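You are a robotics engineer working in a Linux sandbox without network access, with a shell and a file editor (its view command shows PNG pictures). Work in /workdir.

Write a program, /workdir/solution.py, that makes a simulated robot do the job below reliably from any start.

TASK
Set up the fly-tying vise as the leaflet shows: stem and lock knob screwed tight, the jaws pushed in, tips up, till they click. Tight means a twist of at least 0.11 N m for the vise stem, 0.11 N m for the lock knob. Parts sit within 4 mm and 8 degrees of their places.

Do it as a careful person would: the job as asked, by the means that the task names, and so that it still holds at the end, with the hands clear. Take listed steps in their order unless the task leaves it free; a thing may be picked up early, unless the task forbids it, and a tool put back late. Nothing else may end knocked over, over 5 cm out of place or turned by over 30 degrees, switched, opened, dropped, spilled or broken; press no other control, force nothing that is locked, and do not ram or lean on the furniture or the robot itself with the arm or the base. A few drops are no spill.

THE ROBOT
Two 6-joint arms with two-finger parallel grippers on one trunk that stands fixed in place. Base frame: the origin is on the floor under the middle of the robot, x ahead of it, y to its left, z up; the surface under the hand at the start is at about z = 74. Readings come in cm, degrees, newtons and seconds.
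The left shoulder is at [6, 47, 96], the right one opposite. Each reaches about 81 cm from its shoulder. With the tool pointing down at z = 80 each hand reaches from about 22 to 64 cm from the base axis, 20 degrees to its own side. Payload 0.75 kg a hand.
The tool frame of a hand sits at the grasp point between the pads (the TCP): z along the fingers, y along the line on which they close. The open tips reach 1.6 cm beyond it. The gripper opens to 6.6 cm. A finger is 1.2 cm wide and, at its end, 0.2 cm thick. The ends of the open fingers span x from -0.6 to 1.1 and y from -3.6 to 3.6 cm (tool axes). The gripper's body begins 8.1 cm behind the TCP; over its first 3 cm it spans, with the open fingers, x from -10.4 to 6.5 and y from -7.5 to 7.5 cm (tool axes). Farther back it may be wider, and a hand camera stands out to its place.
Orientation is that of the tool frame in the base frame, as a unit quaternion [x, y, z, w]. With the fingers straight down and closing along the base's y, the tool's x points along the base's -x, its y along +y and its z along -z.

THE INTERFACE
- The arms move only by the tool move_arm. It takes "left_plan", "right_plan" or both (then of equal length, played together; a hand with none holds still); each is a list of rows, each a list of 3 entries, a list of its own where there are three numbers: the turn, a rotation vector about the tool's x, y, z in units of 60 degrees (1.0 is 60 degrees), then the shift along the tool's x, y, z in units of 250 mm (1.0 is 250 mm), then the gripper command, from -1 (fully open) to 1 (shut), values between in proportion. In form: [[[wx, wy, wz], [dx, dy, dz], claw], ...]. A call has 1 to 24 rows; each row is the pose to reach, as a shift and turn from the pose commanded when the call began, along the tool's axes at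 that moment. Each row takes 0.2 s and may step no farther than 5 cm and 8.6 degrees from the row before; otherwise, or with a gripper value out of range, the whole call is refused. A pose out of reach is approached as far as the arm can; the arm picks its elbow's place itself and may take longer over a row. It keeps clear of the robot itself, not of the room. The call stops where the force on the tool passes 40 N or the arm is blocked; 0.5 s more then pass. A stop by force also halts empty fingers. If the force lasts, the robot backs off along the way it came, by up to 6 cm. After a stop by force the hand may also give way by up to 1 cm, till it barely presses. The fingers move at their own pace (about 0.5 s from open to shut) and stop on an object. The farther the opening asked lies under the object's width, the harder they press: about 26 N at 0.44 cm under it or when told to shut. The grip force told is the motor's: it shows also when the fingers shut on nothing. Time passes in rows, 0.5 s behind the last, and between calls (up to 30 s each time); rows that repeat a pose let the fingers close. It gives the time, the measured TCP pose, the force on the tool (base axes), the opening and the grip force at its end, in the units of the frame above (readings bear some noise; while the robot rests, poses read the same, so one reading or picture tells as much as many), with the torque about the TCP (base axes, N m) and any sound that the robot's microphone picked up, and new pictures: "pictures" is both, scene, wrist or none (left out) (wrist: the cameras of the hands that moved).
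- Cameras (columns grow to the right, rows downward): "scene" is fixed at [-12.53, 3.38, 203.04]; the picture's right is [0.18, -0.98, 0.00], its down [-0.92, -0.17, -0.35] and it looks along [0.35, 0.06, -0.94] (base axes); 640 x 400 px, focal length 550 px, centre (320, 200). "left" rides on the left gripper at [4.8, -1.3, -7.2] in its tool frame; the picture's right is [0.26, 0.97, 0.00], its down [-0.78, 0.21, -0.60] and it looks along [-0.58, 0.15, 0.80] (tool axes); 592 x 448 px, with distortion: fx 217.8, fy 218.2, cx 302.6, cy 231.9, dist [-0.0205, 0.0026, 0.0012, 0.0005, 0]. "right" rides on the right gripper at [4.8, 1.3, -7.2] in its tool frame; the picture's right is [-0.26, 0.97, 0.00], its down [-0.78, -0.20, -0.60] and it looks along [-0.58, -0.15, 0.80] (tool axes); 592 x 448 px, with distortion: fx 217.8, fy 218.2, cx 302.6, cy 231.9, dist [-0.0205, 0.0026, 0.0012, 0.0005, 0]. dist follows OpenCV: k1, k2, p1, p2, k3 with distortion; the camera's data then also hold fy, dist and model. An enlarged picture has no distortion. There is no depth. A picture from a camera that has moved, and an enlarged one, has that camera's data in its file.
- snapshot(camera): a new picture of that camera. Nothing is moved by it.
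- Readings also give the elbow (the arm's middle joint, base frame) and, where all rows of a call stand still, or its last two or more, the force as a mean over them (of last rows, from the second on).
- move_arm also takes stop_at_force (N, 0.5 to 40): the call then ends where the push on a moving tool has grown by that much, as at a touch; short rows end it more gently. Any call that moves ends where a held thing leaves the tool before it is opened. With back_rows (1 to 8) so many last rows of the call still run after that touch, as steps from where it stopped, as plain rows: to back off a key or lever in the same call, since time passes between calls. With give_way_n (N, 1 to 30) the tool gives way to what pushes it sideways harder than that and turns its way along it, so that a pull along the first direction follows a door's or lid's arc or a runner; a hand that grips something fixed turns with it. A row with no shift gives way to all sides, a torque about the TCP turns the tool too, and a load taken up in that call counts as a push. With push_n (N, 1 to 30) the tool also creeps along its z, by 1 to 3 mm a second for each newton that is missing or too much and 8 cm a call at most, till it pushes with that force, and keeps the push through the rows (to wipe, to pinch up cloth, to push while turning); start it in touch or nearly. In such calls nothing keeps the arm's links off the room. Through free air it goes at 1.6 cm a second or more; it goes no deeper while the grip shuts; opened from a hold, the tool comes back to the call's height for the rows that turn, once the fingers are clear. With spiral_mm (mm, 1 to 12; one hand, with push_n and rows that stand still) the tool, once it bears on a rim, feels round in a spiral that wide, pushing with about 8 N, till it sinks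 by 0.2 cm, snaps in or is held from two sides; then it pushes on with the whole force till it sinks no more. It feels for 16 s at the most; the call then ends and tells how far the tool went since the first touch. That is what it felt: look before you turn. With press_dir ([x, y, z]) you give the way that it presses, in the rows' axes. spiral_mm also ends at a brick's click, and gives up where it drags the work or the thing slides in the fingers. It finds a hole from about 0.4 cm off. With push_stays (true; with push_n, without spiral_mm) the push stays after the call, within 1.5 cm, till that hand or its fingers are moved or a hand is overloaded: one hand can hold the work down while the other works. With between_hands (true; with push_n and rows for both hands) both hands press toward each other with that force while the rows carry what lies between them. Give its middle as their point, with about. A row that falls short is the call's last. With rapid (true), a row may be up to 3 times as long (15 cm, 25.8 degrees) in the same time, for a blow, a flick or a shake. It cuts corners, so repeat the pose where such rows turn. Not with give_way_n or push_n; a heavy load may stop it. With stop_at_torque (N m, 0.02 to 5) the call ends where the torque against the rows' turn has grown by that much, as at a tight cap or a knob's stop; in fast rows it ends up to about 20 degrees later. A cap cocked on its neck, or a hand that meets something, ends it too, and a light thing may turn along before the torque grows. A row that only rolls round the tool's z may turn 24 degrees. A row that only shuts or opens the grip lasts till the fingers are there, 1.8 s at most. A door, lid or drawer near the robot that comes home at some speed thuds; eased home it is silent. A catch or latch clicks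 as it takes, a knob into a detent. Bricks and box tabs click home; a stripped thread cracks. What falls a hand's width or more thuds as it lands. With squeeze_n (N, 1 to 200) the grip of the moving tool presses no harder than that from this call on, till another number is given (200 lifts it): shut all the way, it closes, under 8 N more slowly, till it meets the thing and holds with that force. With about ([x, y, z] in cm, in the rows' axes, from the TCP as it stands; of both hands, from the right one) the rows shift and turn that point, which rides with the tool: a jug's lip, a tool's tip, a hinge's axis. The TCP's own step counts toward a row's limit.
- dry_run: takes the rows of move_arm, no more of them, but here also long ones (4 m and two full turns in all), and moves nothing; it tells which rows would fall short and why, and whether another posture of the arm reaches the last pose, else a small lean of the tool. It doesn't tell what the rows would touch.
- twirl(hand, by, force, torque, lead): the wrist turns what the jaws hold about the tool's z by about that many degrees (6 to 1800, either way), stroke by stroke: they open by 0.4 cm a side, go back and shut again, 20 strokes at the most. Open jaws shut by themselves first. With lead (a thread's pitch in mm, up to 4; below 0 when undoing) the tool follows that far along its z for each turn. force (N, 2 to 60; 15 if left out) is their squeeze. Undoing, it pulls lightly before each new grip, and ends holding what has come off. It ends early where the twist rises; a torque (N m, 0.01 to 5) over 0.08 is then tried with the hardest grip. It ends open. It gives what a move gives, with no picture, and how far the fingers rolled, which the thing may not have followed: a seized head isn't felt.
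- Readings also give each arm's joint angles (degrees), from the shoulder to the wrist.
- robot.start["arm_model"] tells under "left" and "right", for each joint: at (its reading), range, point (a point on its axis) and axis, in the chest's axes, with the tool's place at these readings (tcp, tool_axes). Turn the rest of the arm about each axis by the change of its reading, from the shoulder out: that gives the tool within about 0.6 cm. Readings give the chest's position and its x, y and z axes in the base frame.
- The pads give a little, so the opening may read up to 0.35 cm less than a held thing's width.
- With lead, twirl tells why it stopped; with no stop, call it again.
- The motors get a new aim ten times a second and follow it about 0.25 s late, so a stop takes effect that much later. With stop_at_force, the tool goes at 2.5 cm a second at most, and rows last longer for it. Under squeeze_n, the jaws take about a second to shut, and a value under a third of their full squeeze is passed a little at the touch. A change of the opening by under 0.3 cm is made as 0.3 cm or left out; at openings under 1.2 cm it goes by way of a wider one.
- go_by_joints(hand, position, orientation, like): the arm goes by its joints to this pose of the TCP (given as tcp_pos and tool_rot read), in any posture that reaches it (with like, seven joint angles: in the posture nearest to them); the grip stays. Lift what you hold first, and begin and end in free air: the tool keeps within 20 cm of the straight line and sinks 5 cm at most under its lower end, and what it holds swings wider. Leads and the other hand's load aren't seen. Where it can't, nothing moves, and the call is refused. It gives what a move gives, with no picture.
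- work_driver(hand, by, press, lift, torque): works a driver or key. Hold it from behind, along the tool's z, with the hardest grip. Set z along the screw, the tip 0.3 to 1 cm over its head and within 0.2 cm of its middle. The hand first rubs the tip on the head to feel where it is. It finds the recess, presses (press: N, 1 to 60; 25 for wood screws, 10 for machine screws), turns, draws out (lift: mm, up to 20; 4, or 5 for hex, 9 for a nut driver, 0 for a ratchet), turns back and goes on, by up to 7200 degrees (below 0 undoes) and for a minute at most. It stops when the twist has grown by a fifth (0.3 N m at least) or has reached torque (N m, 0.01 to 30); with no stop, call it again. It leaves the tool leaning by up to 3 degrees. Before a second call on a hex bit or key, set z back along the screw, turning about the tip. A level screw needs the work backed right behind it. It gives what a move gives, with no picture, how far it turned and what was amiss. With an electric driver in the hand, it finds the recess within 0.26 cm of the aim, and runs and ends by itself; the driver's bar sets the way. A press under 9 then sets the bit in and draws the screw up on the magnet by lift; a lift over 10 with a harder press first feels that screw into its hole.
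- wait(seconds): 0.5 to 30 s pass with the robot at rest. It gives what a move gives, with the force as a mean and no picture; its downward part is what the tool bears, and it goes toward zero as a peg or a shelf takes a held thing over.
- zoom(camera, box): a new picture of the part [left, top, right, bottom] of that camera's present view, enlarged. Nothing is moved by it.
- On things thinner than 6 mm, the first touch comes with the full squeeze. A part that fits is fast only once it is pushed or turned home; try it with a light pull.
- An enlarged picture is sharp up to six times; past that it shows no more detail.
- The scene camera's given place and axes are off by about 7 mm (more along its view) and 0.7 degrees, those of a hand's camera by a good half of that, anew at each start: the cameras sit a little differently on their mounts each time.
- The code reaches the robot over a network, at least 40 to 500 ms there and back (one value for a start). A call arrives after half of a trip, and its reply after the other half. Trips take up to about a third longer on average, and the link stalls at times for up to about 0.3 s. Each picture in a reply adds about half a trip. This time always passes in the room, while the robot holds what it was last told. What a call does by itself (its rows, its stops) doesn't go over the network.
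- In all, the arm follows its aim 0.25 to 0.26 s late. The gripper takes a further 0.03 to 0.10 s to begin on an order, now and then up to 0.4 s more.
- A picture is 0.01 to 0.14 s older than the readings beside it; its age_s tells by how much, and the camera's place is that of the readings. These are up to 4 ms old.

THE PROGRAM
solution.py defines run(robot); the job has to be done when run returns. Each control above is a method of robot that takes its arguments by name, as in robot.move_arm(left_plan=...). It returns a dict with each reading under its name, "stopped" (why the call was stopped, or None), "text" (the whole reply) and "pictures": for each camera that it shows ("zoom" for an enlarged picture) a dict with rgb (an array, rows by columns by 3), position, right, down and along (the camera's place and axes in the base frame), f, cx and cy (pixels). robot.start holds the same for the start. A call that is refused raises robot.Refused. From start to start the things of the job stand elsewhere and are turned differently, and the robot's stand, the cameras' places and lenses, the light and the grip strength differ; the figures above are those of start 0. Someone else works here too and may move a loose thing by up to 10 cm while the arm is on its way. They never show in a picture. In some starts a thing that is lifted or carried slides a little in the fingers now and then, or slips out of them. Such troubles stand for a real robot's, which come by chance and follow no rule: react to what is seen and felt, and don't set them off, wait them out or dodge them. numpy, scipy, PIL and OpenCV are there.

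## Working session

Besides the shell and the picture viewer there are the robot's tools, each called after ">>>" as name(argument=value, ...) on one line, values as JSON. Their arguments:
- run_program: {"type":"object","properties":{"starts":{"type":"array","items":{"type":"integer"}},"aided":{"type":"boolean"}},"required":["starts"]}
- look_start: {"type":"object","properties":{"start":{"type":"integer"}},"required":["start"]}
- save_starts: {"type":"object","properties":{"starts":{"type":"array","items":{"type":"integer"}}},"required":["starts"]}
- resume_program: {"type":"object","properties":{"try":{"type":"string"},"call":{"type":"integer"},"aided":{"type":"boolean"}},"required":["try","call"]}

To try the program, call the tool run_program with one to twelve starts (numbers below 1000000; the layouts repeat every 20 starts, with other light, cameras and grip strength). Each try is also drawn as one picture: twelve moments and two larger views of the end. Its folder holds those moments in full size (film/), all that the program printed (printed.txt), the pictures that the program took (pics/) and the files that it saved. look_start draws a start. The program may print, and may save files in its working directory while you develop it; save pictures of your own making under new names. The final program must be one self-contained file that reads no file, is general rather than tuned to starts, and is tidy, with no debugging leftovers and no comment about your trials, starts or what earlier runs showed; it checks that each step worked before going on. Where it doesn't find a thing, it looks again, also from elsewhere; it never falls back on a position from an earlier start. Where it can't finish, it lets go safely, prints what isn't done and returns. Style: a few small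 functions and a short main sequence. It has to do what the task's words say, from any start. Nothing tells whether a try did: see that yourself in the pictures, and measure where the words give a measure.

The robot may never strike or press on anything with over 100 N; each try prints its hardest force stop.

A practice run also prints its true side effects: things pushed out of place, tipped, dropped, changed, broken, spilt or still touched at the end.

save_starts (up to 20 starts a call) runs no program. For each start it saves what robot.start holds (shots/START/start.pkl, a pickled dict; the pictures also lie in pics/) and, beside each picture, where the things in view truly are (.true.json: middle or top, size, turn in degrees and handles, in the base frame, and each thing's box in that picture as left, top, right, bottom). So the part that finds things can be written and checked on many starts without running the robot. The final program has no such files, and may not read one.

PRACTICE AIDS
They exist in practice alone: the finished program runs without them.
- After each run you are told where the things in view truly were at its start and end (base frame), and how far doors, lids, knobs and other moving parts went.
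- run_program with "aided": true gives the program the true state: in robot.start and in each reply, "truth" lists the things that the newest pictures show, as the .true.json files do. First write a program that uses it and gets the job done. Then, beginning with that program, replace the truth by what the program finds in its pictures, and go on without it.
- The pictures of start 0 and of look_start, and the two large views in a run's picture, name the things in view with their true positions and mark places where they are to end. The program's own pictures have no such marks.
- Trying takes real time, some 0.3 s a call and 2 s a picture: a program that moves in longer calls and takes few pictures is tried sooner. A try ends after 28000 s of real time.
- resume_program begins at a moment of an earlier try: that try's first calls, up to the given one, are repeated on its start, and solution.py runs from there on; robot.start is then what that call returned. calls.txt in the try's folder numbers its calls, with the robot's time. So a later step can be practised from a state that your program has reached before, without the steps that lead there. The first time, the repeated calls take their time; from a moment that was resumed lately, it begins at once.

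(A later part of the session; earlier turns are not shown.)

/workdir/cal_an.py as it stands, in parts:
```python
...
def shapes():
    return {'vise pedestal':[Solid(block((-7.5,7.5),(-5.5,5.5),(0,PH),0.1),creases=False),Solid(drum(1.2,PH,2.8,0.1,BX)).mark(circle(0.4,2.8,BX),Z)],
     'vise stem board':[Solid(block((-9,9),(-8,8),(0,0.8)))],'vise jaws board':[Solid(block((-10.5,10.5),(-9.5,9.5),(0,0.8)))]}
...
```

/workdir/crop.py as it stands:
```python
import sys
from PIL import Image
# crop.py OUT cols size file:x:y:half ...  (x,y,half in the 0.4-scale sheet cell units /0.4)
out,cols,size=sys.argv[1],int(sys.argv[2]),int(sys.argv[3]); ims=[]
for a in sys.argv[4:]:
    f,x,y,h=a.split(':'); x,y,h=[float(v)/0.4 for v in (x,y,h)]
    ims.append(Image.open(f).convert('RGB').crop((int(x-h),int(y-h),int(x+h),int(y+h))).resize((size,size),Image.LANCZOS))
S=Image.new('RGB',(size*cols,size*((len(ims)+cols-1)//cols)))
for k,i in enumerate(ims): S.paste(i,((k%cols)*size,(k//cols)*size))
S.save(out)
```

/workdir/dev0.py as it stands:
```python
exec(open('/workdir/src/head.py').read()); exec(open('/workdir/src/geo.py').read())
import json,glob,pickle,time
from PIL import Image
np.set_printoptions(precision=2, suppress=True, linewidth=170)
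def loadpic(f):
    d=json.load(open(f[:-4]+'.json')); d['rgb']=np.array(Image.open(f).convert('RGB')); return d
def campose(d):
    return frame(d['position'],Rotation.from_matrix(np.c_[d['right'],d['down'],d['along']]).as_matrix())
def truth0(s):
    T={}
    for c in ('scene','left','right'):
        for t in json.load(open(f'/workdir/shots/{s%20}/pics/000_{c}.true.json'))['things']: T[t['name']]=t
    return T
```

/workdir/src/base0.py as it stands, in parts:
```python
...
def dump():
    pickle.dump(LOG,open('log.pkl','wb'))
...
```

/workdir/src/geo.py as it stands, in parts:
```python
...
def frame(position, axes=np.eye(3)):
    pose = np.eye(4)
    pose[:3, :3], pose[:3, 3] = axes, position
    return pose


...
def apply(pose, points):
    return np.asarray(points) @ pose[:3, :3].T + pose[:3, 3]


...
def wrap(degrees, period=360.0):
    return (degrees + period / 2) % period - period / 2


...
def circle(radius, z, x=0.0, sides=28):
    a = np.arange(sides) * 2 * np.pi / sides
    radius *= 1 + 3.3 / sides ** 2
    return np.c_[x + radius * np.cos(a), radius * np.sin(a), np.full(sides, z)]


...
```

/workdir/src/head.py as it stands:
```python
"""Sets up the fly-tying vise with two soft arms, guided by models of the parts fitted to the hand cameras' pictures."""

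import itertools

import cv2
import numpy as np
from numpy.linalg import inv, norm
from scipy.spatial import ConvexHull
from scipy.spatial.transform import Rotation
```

View /workdir/v/a.png

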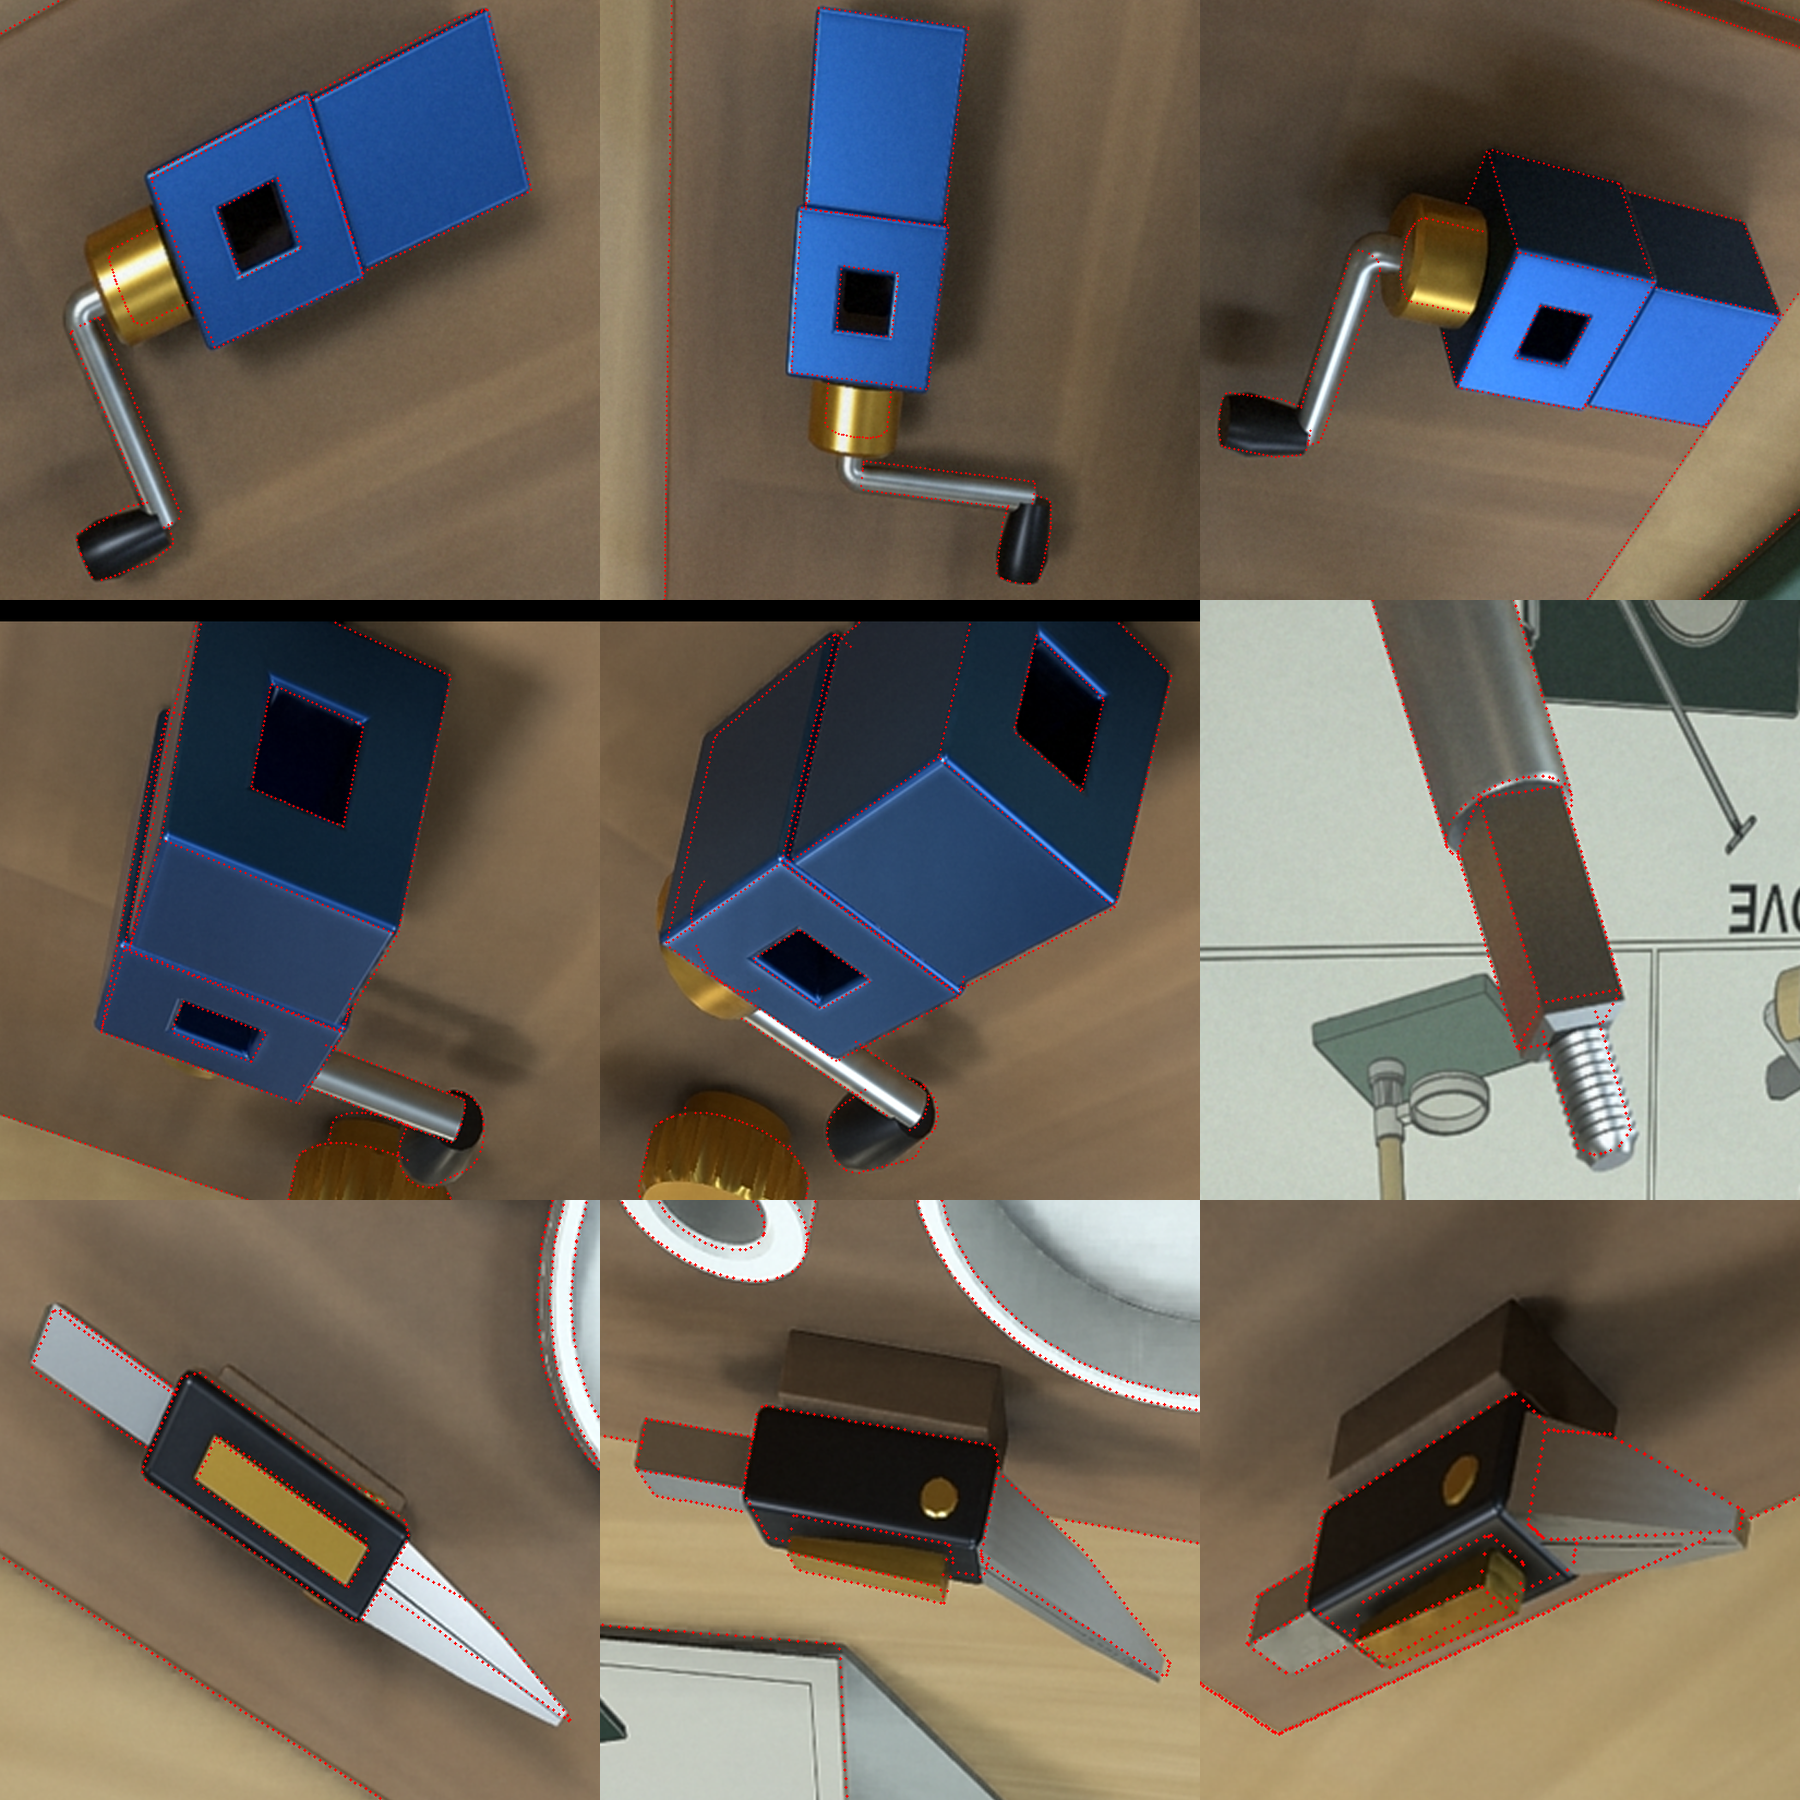

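```bash
cd /workdir; python3 - <<'E'
import json,re
d=json.load(open('v/dims.json'))
d.update(hb=1.18,hn=3.58,hnw=1.08,hur=0.8,hux=-2.4,hcx=-2.98,hcy=-3.4,hcr=0.22,hhr=0.48,hhr2=0.35,hcz=1.1,
 jx0=2.0,jx1=5.8,jw=0.75,jz0=-0.75,jz1=0.75,jl0=2.8,jl1=5.3,jlw=0.3,jlz=1.1,jlz1=1.35,jtw=0.55,jte=0.1,jtz=2.0,jtz0=1.75,jmx=7.3,jmz=0.3,jmw=0.4,
 cr=1.1,ch=2.0,cb=0.7,cr2=0.2,cx=12.6,cx2=13.0,cz2=3.7,cz3=4.6,cy=0.95,cz=1.1,
 sk0=1.0,sk1=3.0,ss1=14.5,sq1=16.5,st=0.29,kh=0.3,bt=0.78,bt2=0.78)
json.dump(d,open('v/dims.json','w'))
E
cp v/dims.json v/dims_a.json; time timeout 500 python3 dimfit.py 0.02
python3 crop.py v/a.png 3 600 v/o_005_start11_26.png:260:130:110 v/o_005_start11_10.png:140:110:130 v/o_003_start6_12.png:250:170:140 v/o_005_start11_12.png:370:200:160 v/o_003_start6_08.png:370:120:120 v/o_005_start12_22.png:200:200:110 v/o_005_start12_28.png:220:130:110 v/o_003_start6_17.png:280:130:120 v/o_003_start6_11.png:160:110:60
```

```text
11 left [ 0.01  0.28 -0.46  0.24  0.16  0.42 -0.   -0.1   0.12  2.93  0.83  0.  ] [-0.16 -0.08 -0.16 -0.22  0.27  0.14]
11 right [ 0.67  0.64 -0.52 -2.24  0.35  0.78  0.   -0.22  0.01 -0.01  0.4  -0.  ] [-0.19 -0.24  0.17 -0.07  0.02 -0.1 ]
12 right [-0.71 -1.47  1.38  0.92  1.73  0.98  0.   -0.3  -0.5   2.03  5.55 -0.  ] [0.08 0.47 0.01 0.14 0.17 1.8 ]
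6 left [-0.51 -0.42  0.1   1.95 -0.85  4.8   0.    0.18  0.33  0.87 -1.14 -0.  ] [ 0.26 -0.09 -0.02  0.56  0.07  0.54]
6 right [-1.96 -2.27  0.99  6.79 -1.64  2.14 -0.    0.83  0.98  1.15 -5.67  0.  ] [ 0.42  0.37 -0.45 -0.37  0.09  0.06]
ph=1.64(+0.00,1) pl=0.04(-0.00,1) pb=0.32(+0.01,1) br=1.38(+0.01,0) bc=0.12(+0.01,0) bh=0.38(+0.00,1) sk0=0.95(-0.05,1) sk1=2.78(-0.22,2) skr=1.01(-0.01,0) ssr=0.60(+0.00,0) ss1=14.62(+0.12,1) sq=0.38(-0.02,0) sq1=16.51(+0.01,1) st=0.27(-0.02,0) hr=1.36(-0.01,0) dr=1.10(-0.00,0) db=0.61(-0.00,0) dx=5.39(-0.00,0) dh=1.35(-0.00,0) di=2.90(-0.00,0) dw=0.59(+0.00,0) dah=0.89(-0.00,1) df=0.30(+0.00,2) vb=0.72(+0.00,0) vc=0.08(-0.01,1) cr=1.08(-0.02,0) ch=2.00(+0.00,1) cb=0.72(+0.02,0) cz=1.09(-0.01,1) cx=12.60(-0.00,2) cr2=0.09(-0.11,0) cx2=12.91(-0.09,1) cz2=3.68(-0.02,3) cy=0.94(-0.00,1) cz3=4.60(-0.00,2) cx3=13.23(+0.23,2) hb=1.16(-0.02,0) hn=3.57(-0.01,0) hnw=1.07(-0.01,0) hh=0.43(-0.01,0) hs=0.43(+0.02,1) hur=0.79(-0.01,0) hux=-2.39(+0.01,1) hcx=-2.94(+0.04,0) hcy=-3.38(+0.02,1) hcr=0.22(+0.00,0) hhx=-4.29(+0.01,1) hhr=0.44(-0.04,1) hhx0=-2.89(+0.00,1) hhx1=-3.49(-0.03,2) hhr0=0.32(-0.00,1) hhr2=0.40(+0.05,1) hcz=1.10(-0.00,1) kr=1.19(+0.01,0) kn=0.79(-0.00,0) kz=0.53(+0.02,0) kh=0.28(-0.02,1) js=0.40(-0.00,0) jx0=1.97(-0.03,1) jx1=5.84(+0.04,1) jw=0.76(+0.01,0) jz0=-0.78(-0.03,1) jz1=0.77(+0.02,1) jl0=2.75(-0.05,1) jl1=5.31(+0.01,1) jlw=0.30(+0.01,0) jlz=1.17(+0.07,1) jlz1=1.29(-0.06,1) jtw=0.61(+0.06,1) jt0=-0.60(+0.05,1) jt1=0.75(+0.12,1) jtz=2.02(+0.02,1) jte=0.14(+0.04,1) jtz0=1.73(-0.02,1) jmx=7.32(+0.02,2) jmz=0.30(+0.00,1) jmw=0.45(+0.05,1) fx0=-0.19(+0.01,1) fx1=0.81(+0.01,1) fy=0.04(+0.00,0) ft=0.18(+0.02,1) fbx0=-2.19(+0.12,2) fbx1=1.38(-0.36,7) fby=0.55(-0.05,1) fbt=2.54(-0.14,3) fbxo=2.14(+0.05,1) lx=14.87(-0.08,2) lt=0.40(+0.04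,1) lz=0.64(+0.01,1) bt=0.71(-0.07,0) bt2=0.72(-0.06,0)
real	1m24.751s
user	2m23.031s
sys	0m0.390s
```

View /workdir/v/a.png

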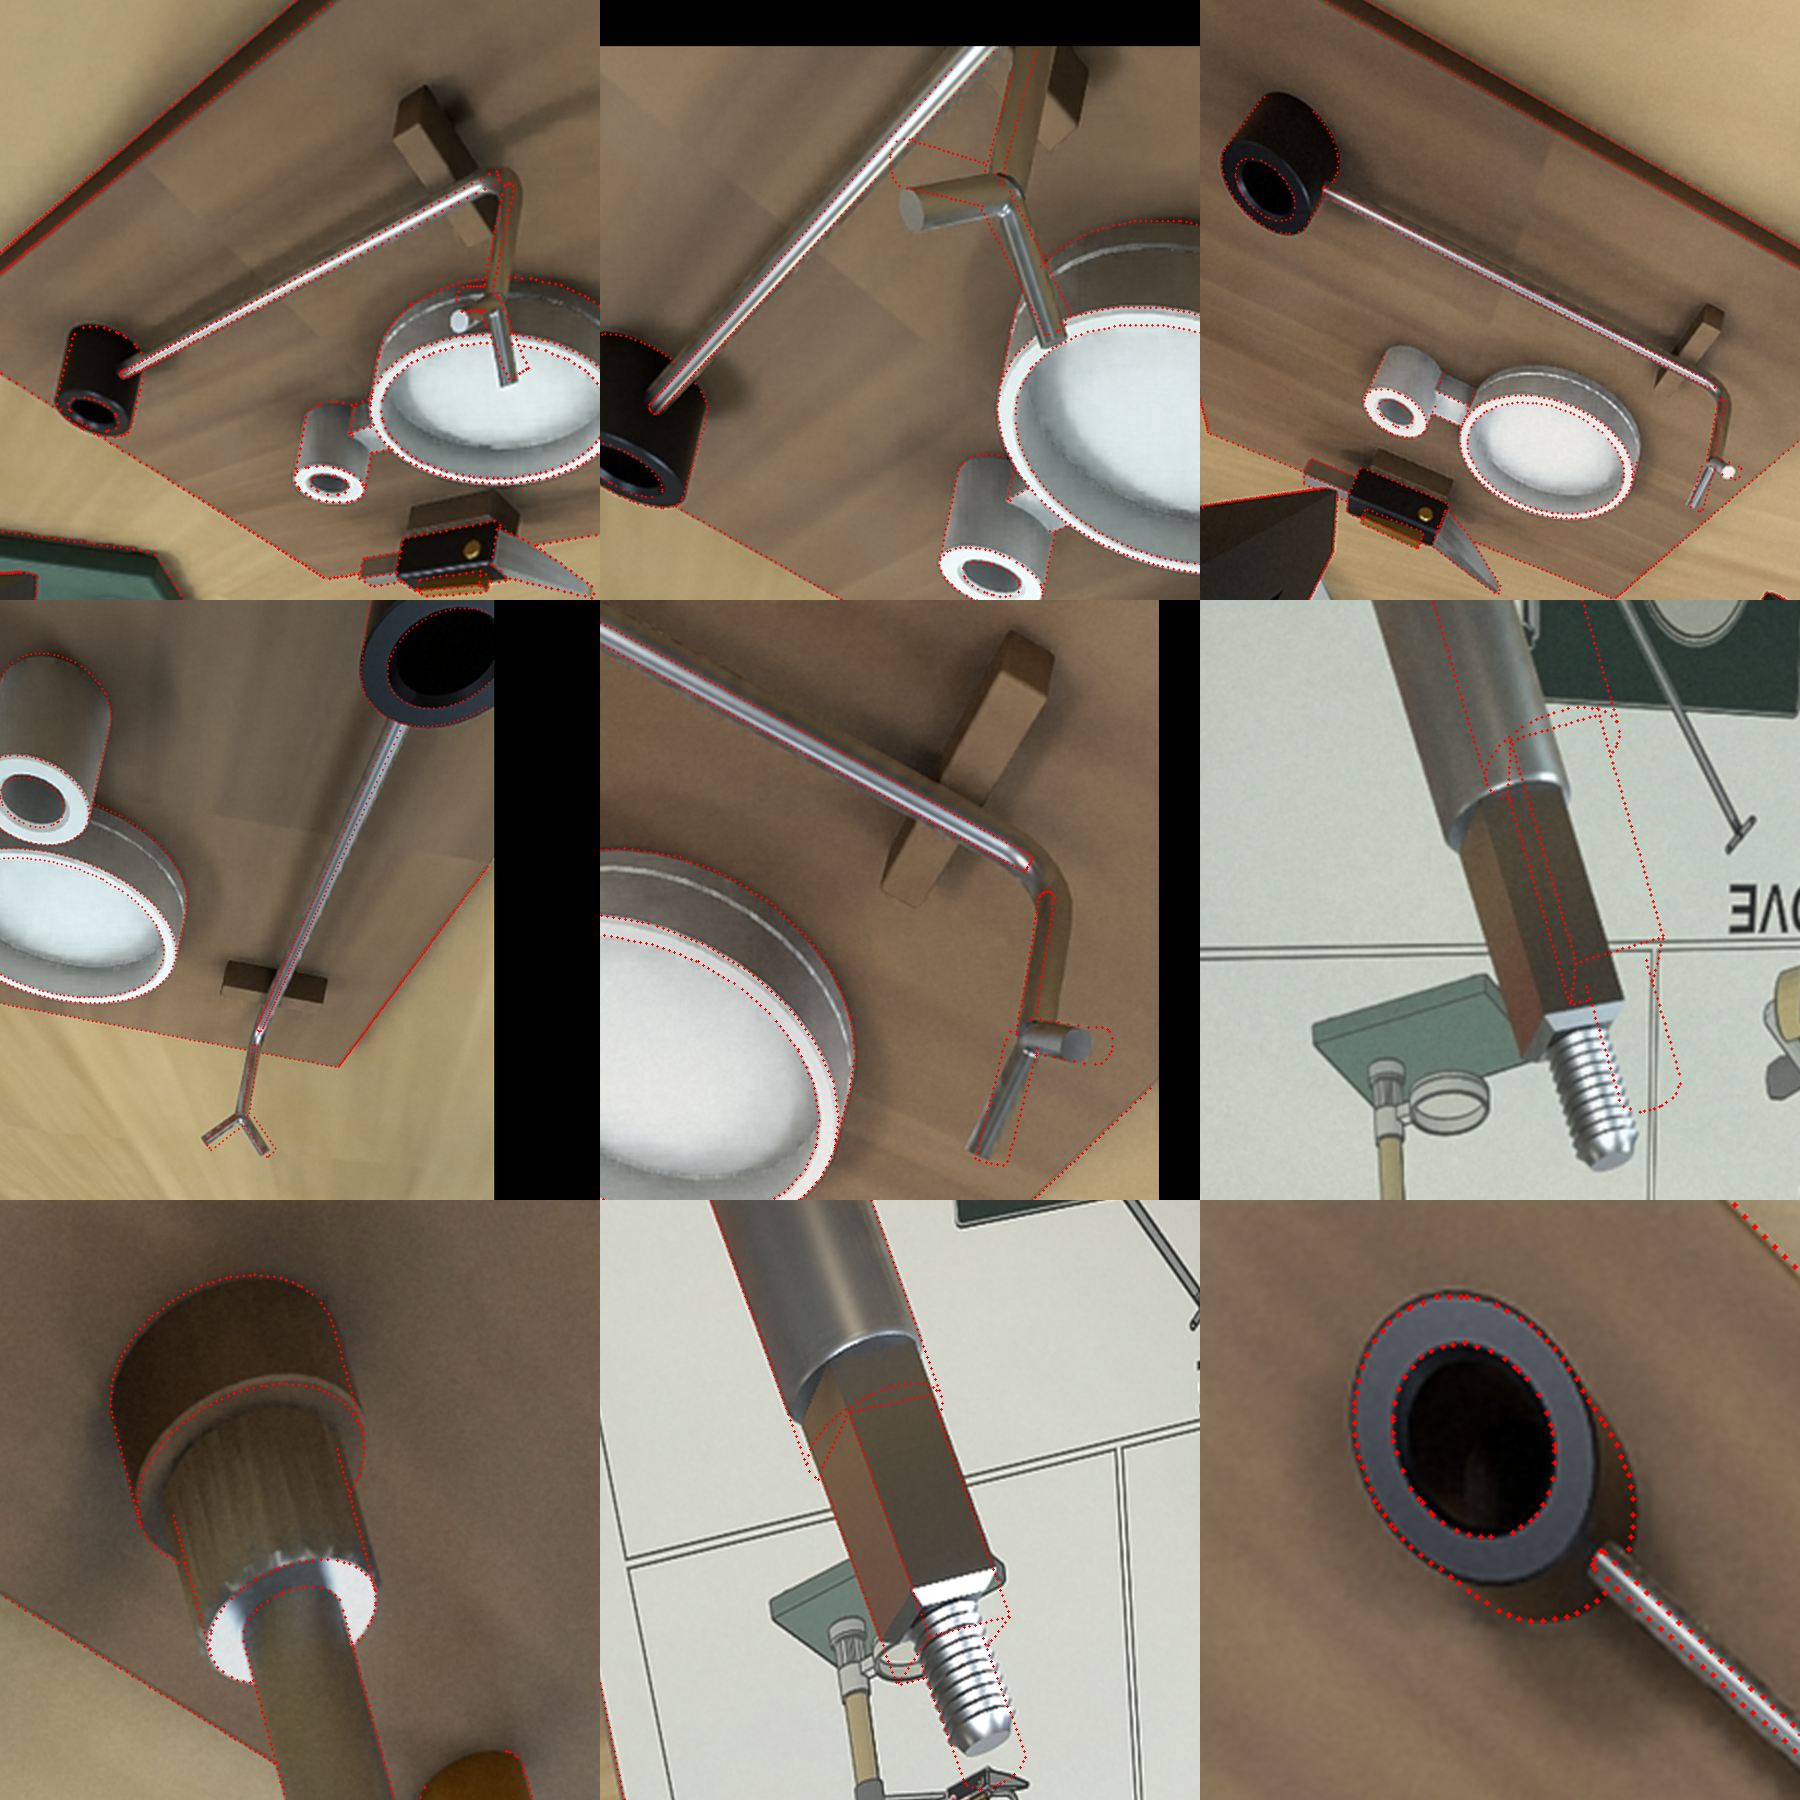

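```bash
cd /workdir; cat > /tmp/h.py <<'E'
exec(open('/workdir/dev0.py').read())
ims=[]
for run in ('005_start11','005_start12'):
    for tag,r in pickle.load(open(f'runs/{run}/log.pkl','rb'))[1:]:
        if tag!='hand': continue
        d=r['pictures']['zoom']; a=r['arm']
        Hs={h:frame(a[h+'_tcp_pos'],Rotation.from_quat(a[h+'_tool_rot']).as_matrix()) for h in ('left','right')}
        h=max(Hs,key=lambda h:norm(Hs[h][:3,3]-d['position'])); T=inv(campose(d))@Hs[h]
        im=d['rgb'].astype(np.float32); im=np.uint8(255*(im/255)**0.55).copy()
        def px(p):
            c=apply(T,p); return tuple(int(v) for v in (c[:2]/c[2]*d['f']+[d['cx'],d['cy']]))
        for x in (-10,-5,0,5):
            cv2.line(im,px([x,0,0]),px([x,0,-20]),(255,0,0),1)
        for z in (0,-5,-10,-15,-20):
            cv2.line(im,px([-10,0,z]),px([5,0,z]),(255,0,0),1)
        cv2.line(im,px([0,-7.5,-8]),px([0,7.5,-8]),(0,255,0),1)
        cv2.circle(im,px([4.8,-1.3 if h=='left' else 1.3,-7.2]),3,(0,0,255),-1)
        print(run,h,inv(T)[:3,3]); ims.append(im)
while len(ims)%3: ims.append(ims[0]*0)
Image.fromarray(np.vstack([np.hstack(ims[i:i+3]) for i in range(0,len(ims),3)])).save('v/a.png')
E
python3 /tmp/h.py
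```

```text
005_start12 left [36.18  3.06  4.43]
005_start12 left [ 28.2  -22.88   4.28]
005_start12 left [  3.65 -36.06   4.43]
005_start12 left [-22.89 -28.13   4.4 ]
```

View /workdir/v/a.png

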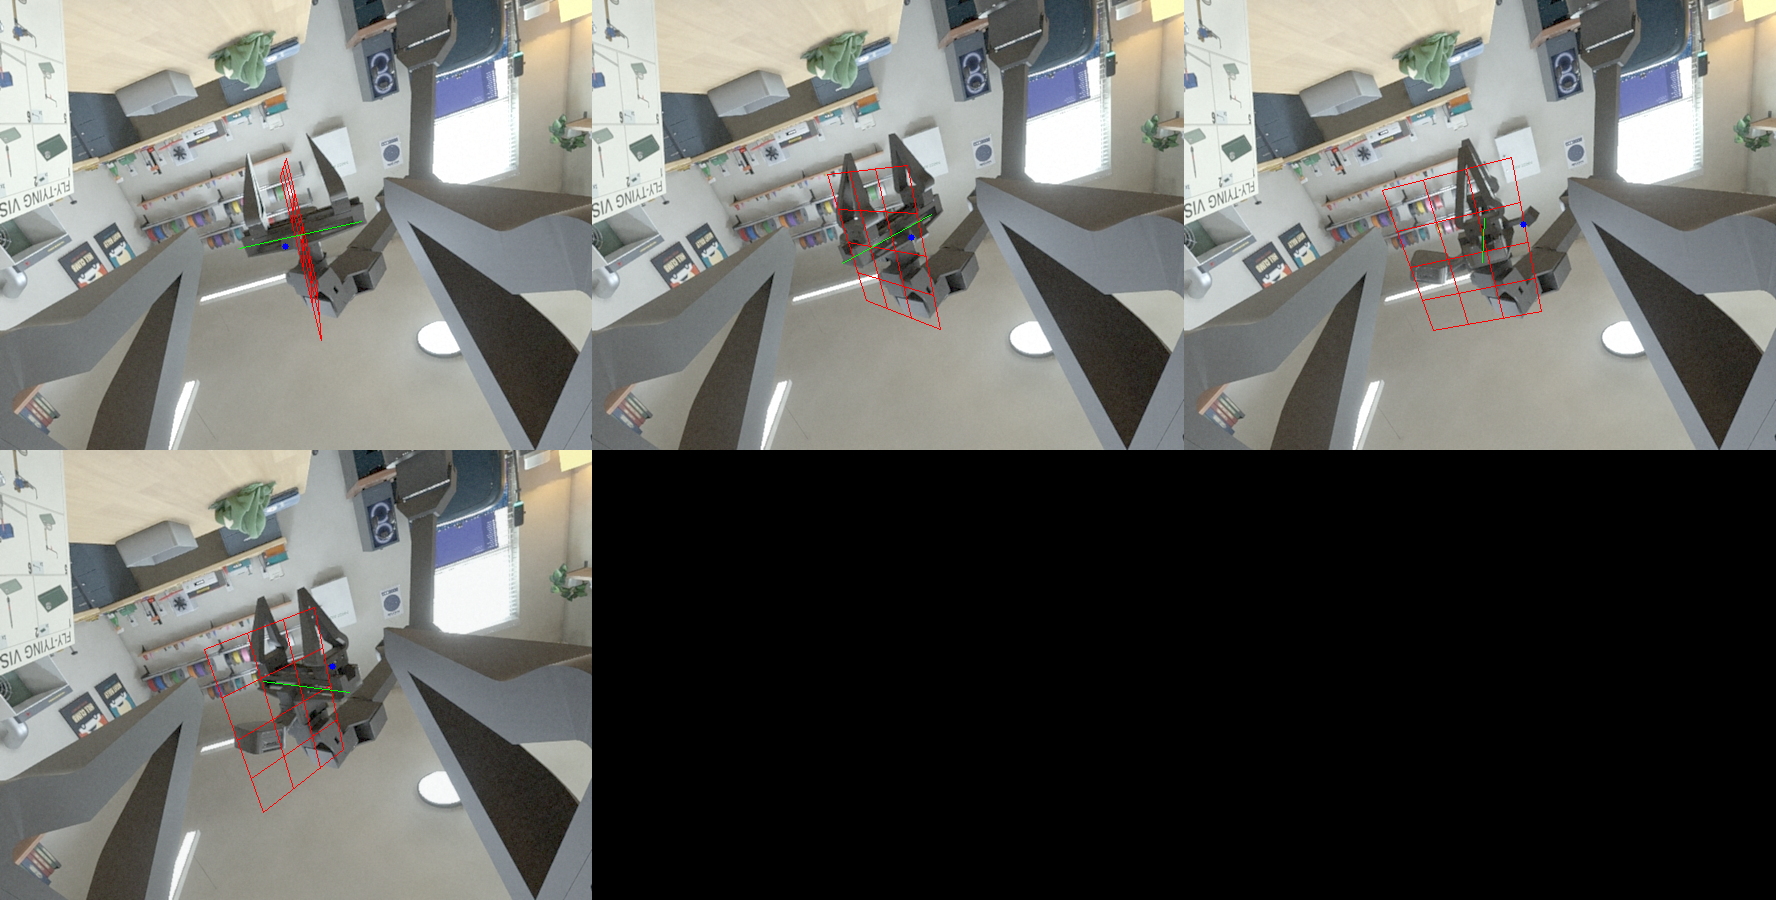

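```bash
cd /workdir; python3 - <<'E'
from PIL import Image
im=Image.open('v/a.png'); S=Image.new('RGB',(1800,900))
for k,(x,y) in enumerate([(305,235),(1475,235)]):
    S.paste(im.crop((x-110,y-110,x+110,y+110)).resize((900,900),Image.BICUBIC),(900*k,0))
S.save('v/b.png')
E
```

```text
(no output)
```

View /workdir/v/b.png

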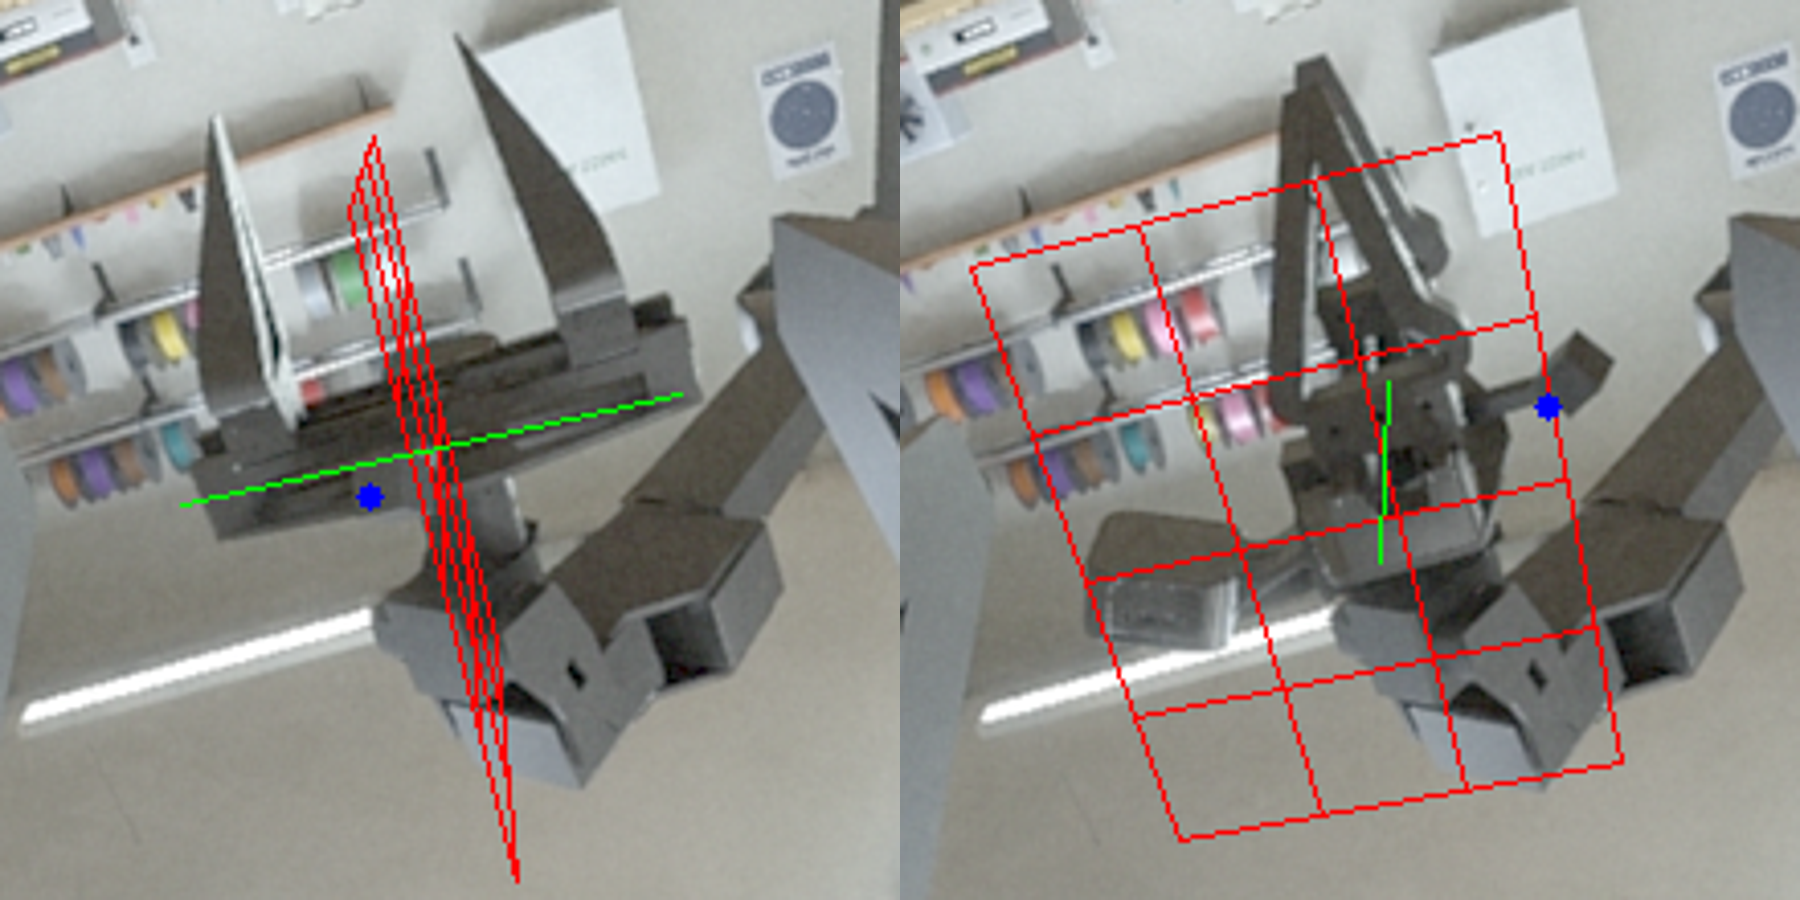

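```bash
cd /workdir
python3 - <<'E'
exec(open('/workdir/dev0.py').read())
for s in range(20):
    T=truth0(s); p=T['vise pedestal']; b=np.array(p['centre'][:2])+4*np.array([np.cos(np.radians(p['yaw'])),np.sin(np.radians(p['yaw']))])
    g=lambda n:'%5.1f %5.1f %4d %2d'%(*T[n]['centre'][:2],T[n]['yaw'],T[n]['tilt']) if n in T else ' '*19
    print('%2d'%s,p['foot_top_z'][0],'boss',b,'%4d'%wrap(p['yaw']+180),'L %.1f R %.1f'%(norm(b-[6,47]),norm(b-[6,-47])),'|lf',g('leaflet'),'|d',g('clippings dish'),'|c',g('bobbin cradle'),'|s',g('spacer sleeve'),'|k',g('lock knob'))
E
cat runs/003_start6/pics/003_zoom.json; cat start0/pics/000_left.json; sed -n 1,200p exp/*.py | grep -n "zoom(" | head -3
```

```text
 0 74.0 boss [45.78 15.92] -174 L 50.5 R 74.4 |lf  62.1  16.3  -88  0 |d  31.7  41.0  -59  0 |c  43.2  32.5 -161  8 |s  45.4   0.1   92 90 |k  37.4 -19.4  163  0
 1 74.0 boss [39.94 10.04]   82 L 50.2 R 66.4 |lf  66.6  13.6  -90  0 |d  37.4  36.7  117  0 |c  52.6  26.3  100  4 |s  34.5   0.9  -72  0 |k  45.1  -1.4  -99  0
 2 74.0 boss [39.86  5.39]  -10 L 53.6 R 62.4 |lf  67.1   5.9  -95  0 |d  36.0  31.4  -68  0 |c  31.1  27.6  -68  0 |s  50.4  -8.6  -78 97 |k  42.1 -10.3 -179  0
 3 74.0 boss [44.53 15.73] -111 L 49.6 R 73.6 |lf  66.8  18.8  -94  0 |d  38.7  38.4  -82  0 |c  46.1  26.3  179  8 |s  42.5   1.3    6 75 |k  33.5 -17.0  -89  0
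 4 74.0 boss [36.7  5.6]  -13 L 51.5 R 60.9 |lf  71.0   0.0  -89  0 |d  42.6  31.1  -61  0 |c  38.2  26.7  -61  0 |s  32.1  -6.3  -92 90 |k  39.0 -24.5   75 31
 5 74.0 boss [49.2  12.13]  179 L 55.5 R 73.2 |lf  68.1   4.5  -92  0 |d  44.3  41.1  -80  0 |c  38.7  38.4  -80  0 |s  51.3  -1.2  -99  0 |k  41.1 -19.5   84 10
 6 74.0 boss [41.58  9.63]  166 L 51.6 R 66.9 |lf  63.3   4.3  -90  0 |d  38.5  37.8 -104  0 |c  32.3  37.6 -104  0 |s  42.3  -7.4   61  0 |k  36.6 -21.1    7  0
 7 74.0 boss [44.23 17.54]  169 L 48.3 R 75.0 |lf  64.6  15.3  -81  0 |d  31.6  43.1   31  0 |c  36.2  34.1  175  4 |s  34.5  -8.5  -75  0 |k  35.6 -14.9  175 90
 8 74.0 boss [35.51  3.88]   32 L 52.2 R 58.8 |lf  64.8   3.2  -96  0 |d  36.4  32.7  -76  0 |c  31.0  29.6  -76  0 |s  44.7 -10.3  -94  0 |k  29.8  -6.1 -168  0
 9 74.0 boss [53.5  12.85]  106 L 58.5 R 76.4 |lf  71.8  16.1  -90  0 |d  39.1  46.8  -75  0 |c  50.3  32.9 -165  4 |s  36.3  -6.1  104  0 |k  42.4 -12.9   91  0
10 74.0 boss [53.58 11.73]  166 L 59.2 R 75.6 |lf  70.3  13.4  -92  0 |d  36.4  36.1 -108  0 |c  36.9  27.5    0  4 |s  50.8  -3.7  -38  0 |k  36.4 -15.4  -55  0
11 74.0 boss [45.64  8.65] -144 L 55.2 R 68.3 |lf  72.2   1.8  -92  0 |d  45.9  35.7 -107  0 |c  39.7  35.9 -107  0 |s  51.8  -7.7 -108  0 |k  42.9 -18.6   57  0
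12 74.0 boss [39.24 13.16]   -8 L 47.4 R 68.7 |lf  67.1  10.6 -100  0 |d  36.3  43.9  -79  0 |c  39.6  28.6   82  8 |s  45.7   0.4 -108  0 |k  37.2 -16.1    7 90
13 74.0 boss [34.81 18.54]  -80 L 40.5 R 71.6 |lf  66.4   5.1  -83  0 |d  52.6  36.4  179  5 |c  32.4  36.9  -78  0 |s  32.6   0.4   41  0 |k  35.7 -16.0  -92  0
14 74.0 boss [44.34 10.88]   27 L 52.7 R 69.4 |lf                     |d  58.9  40.0  -42  0 |c  36.9  37.4  -88  0 |s  48.0  -0.4 -150  0 |k  42.4 -13.8  -58  0
15 74.0 boss [44.73  7.34]  149 L 55.4 R 66.7 |lf  65.3  10.7 -100  0 |d  37.7  33.6  -97  0 |c  31.5  32.7  -97  0 |s  43.9  -8.9  -92  0 |k  34.8 -24.4   -6 90
16 74.0 boss [48.88 12.8 ] -161 L 54.8 R 73.6 |lf  68.3   4.9  -83  0 |d  41.6  38.3 -125  0 |c  55.7  46.9  -81  4 |s  42.9 -15.2   -6  0 |k  49.8   0.8  -19  0
17 74.0 boss [32.3  15.86]    2 L 40.8 R 68.1 |lf  66.0  11.9  -76  0 |d  53.7  48.2   66  0 |c  34.9  43.8 -171  4 |s  44.9   4.7 -106  0 |k  37.5 -10.9  -93  0
18 74.0 boss [38.7   0.96]    2 L 56.5 R 58.0 |lf  65.8   6.6  -90  0 |d  41.1  28.3  -90  0 |c  41.5  14.1  144  8 |s  50.2 -11.7   12  0 |k  39.8 -24.0  -17  0
19 74.0 boss [41.17 12.8 ]   91 L 49.1 R 69.4 |lf  65.9  25.0  -88  0 |d  40.3  41.9 -105  0 |c  34.1  41.8 -105  0 |s  29.8   1.6    3  0 |k  33.5 -11.4 -157  0
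{"position": [43.46, 14.12, 106.55], "right": [-0.1764, 0.9674, -0.1819], "down": [0.1369, 0.2072, 0.9687], "along": [0.9747, 0.146, -0.1689], "f": 380.1, "cx": 313.5, "cy": 406.1, "age_s": 0.133}{"position": [32.15, 18.2, 105.42], "right": [-0.2535, 0.9671, 0.0182], "down": [0.7862, 0.195, 0.5863], "along": [0.5636, 0.1629, -0.8098], "f": 217.8, "cx": 302.6, "cy": 231.9, "fy": 218.2, "dist": [-0.0205, 0.0026, 0.0012, 0.0005, 0], "model": "radial", "age_s": 0.021}31:            z=robot.zoom(camera=a.name,box=[0,0,592,448]); keep(a.name,dict(z,arm=a.r)); n+=1
120:        a.go(claw=claw,hold=5); keep('finger',dict(robot.zoom(camera=a.name,box=[0,0,592,448]),arm=a.r)); print(claw,a.gap)
```

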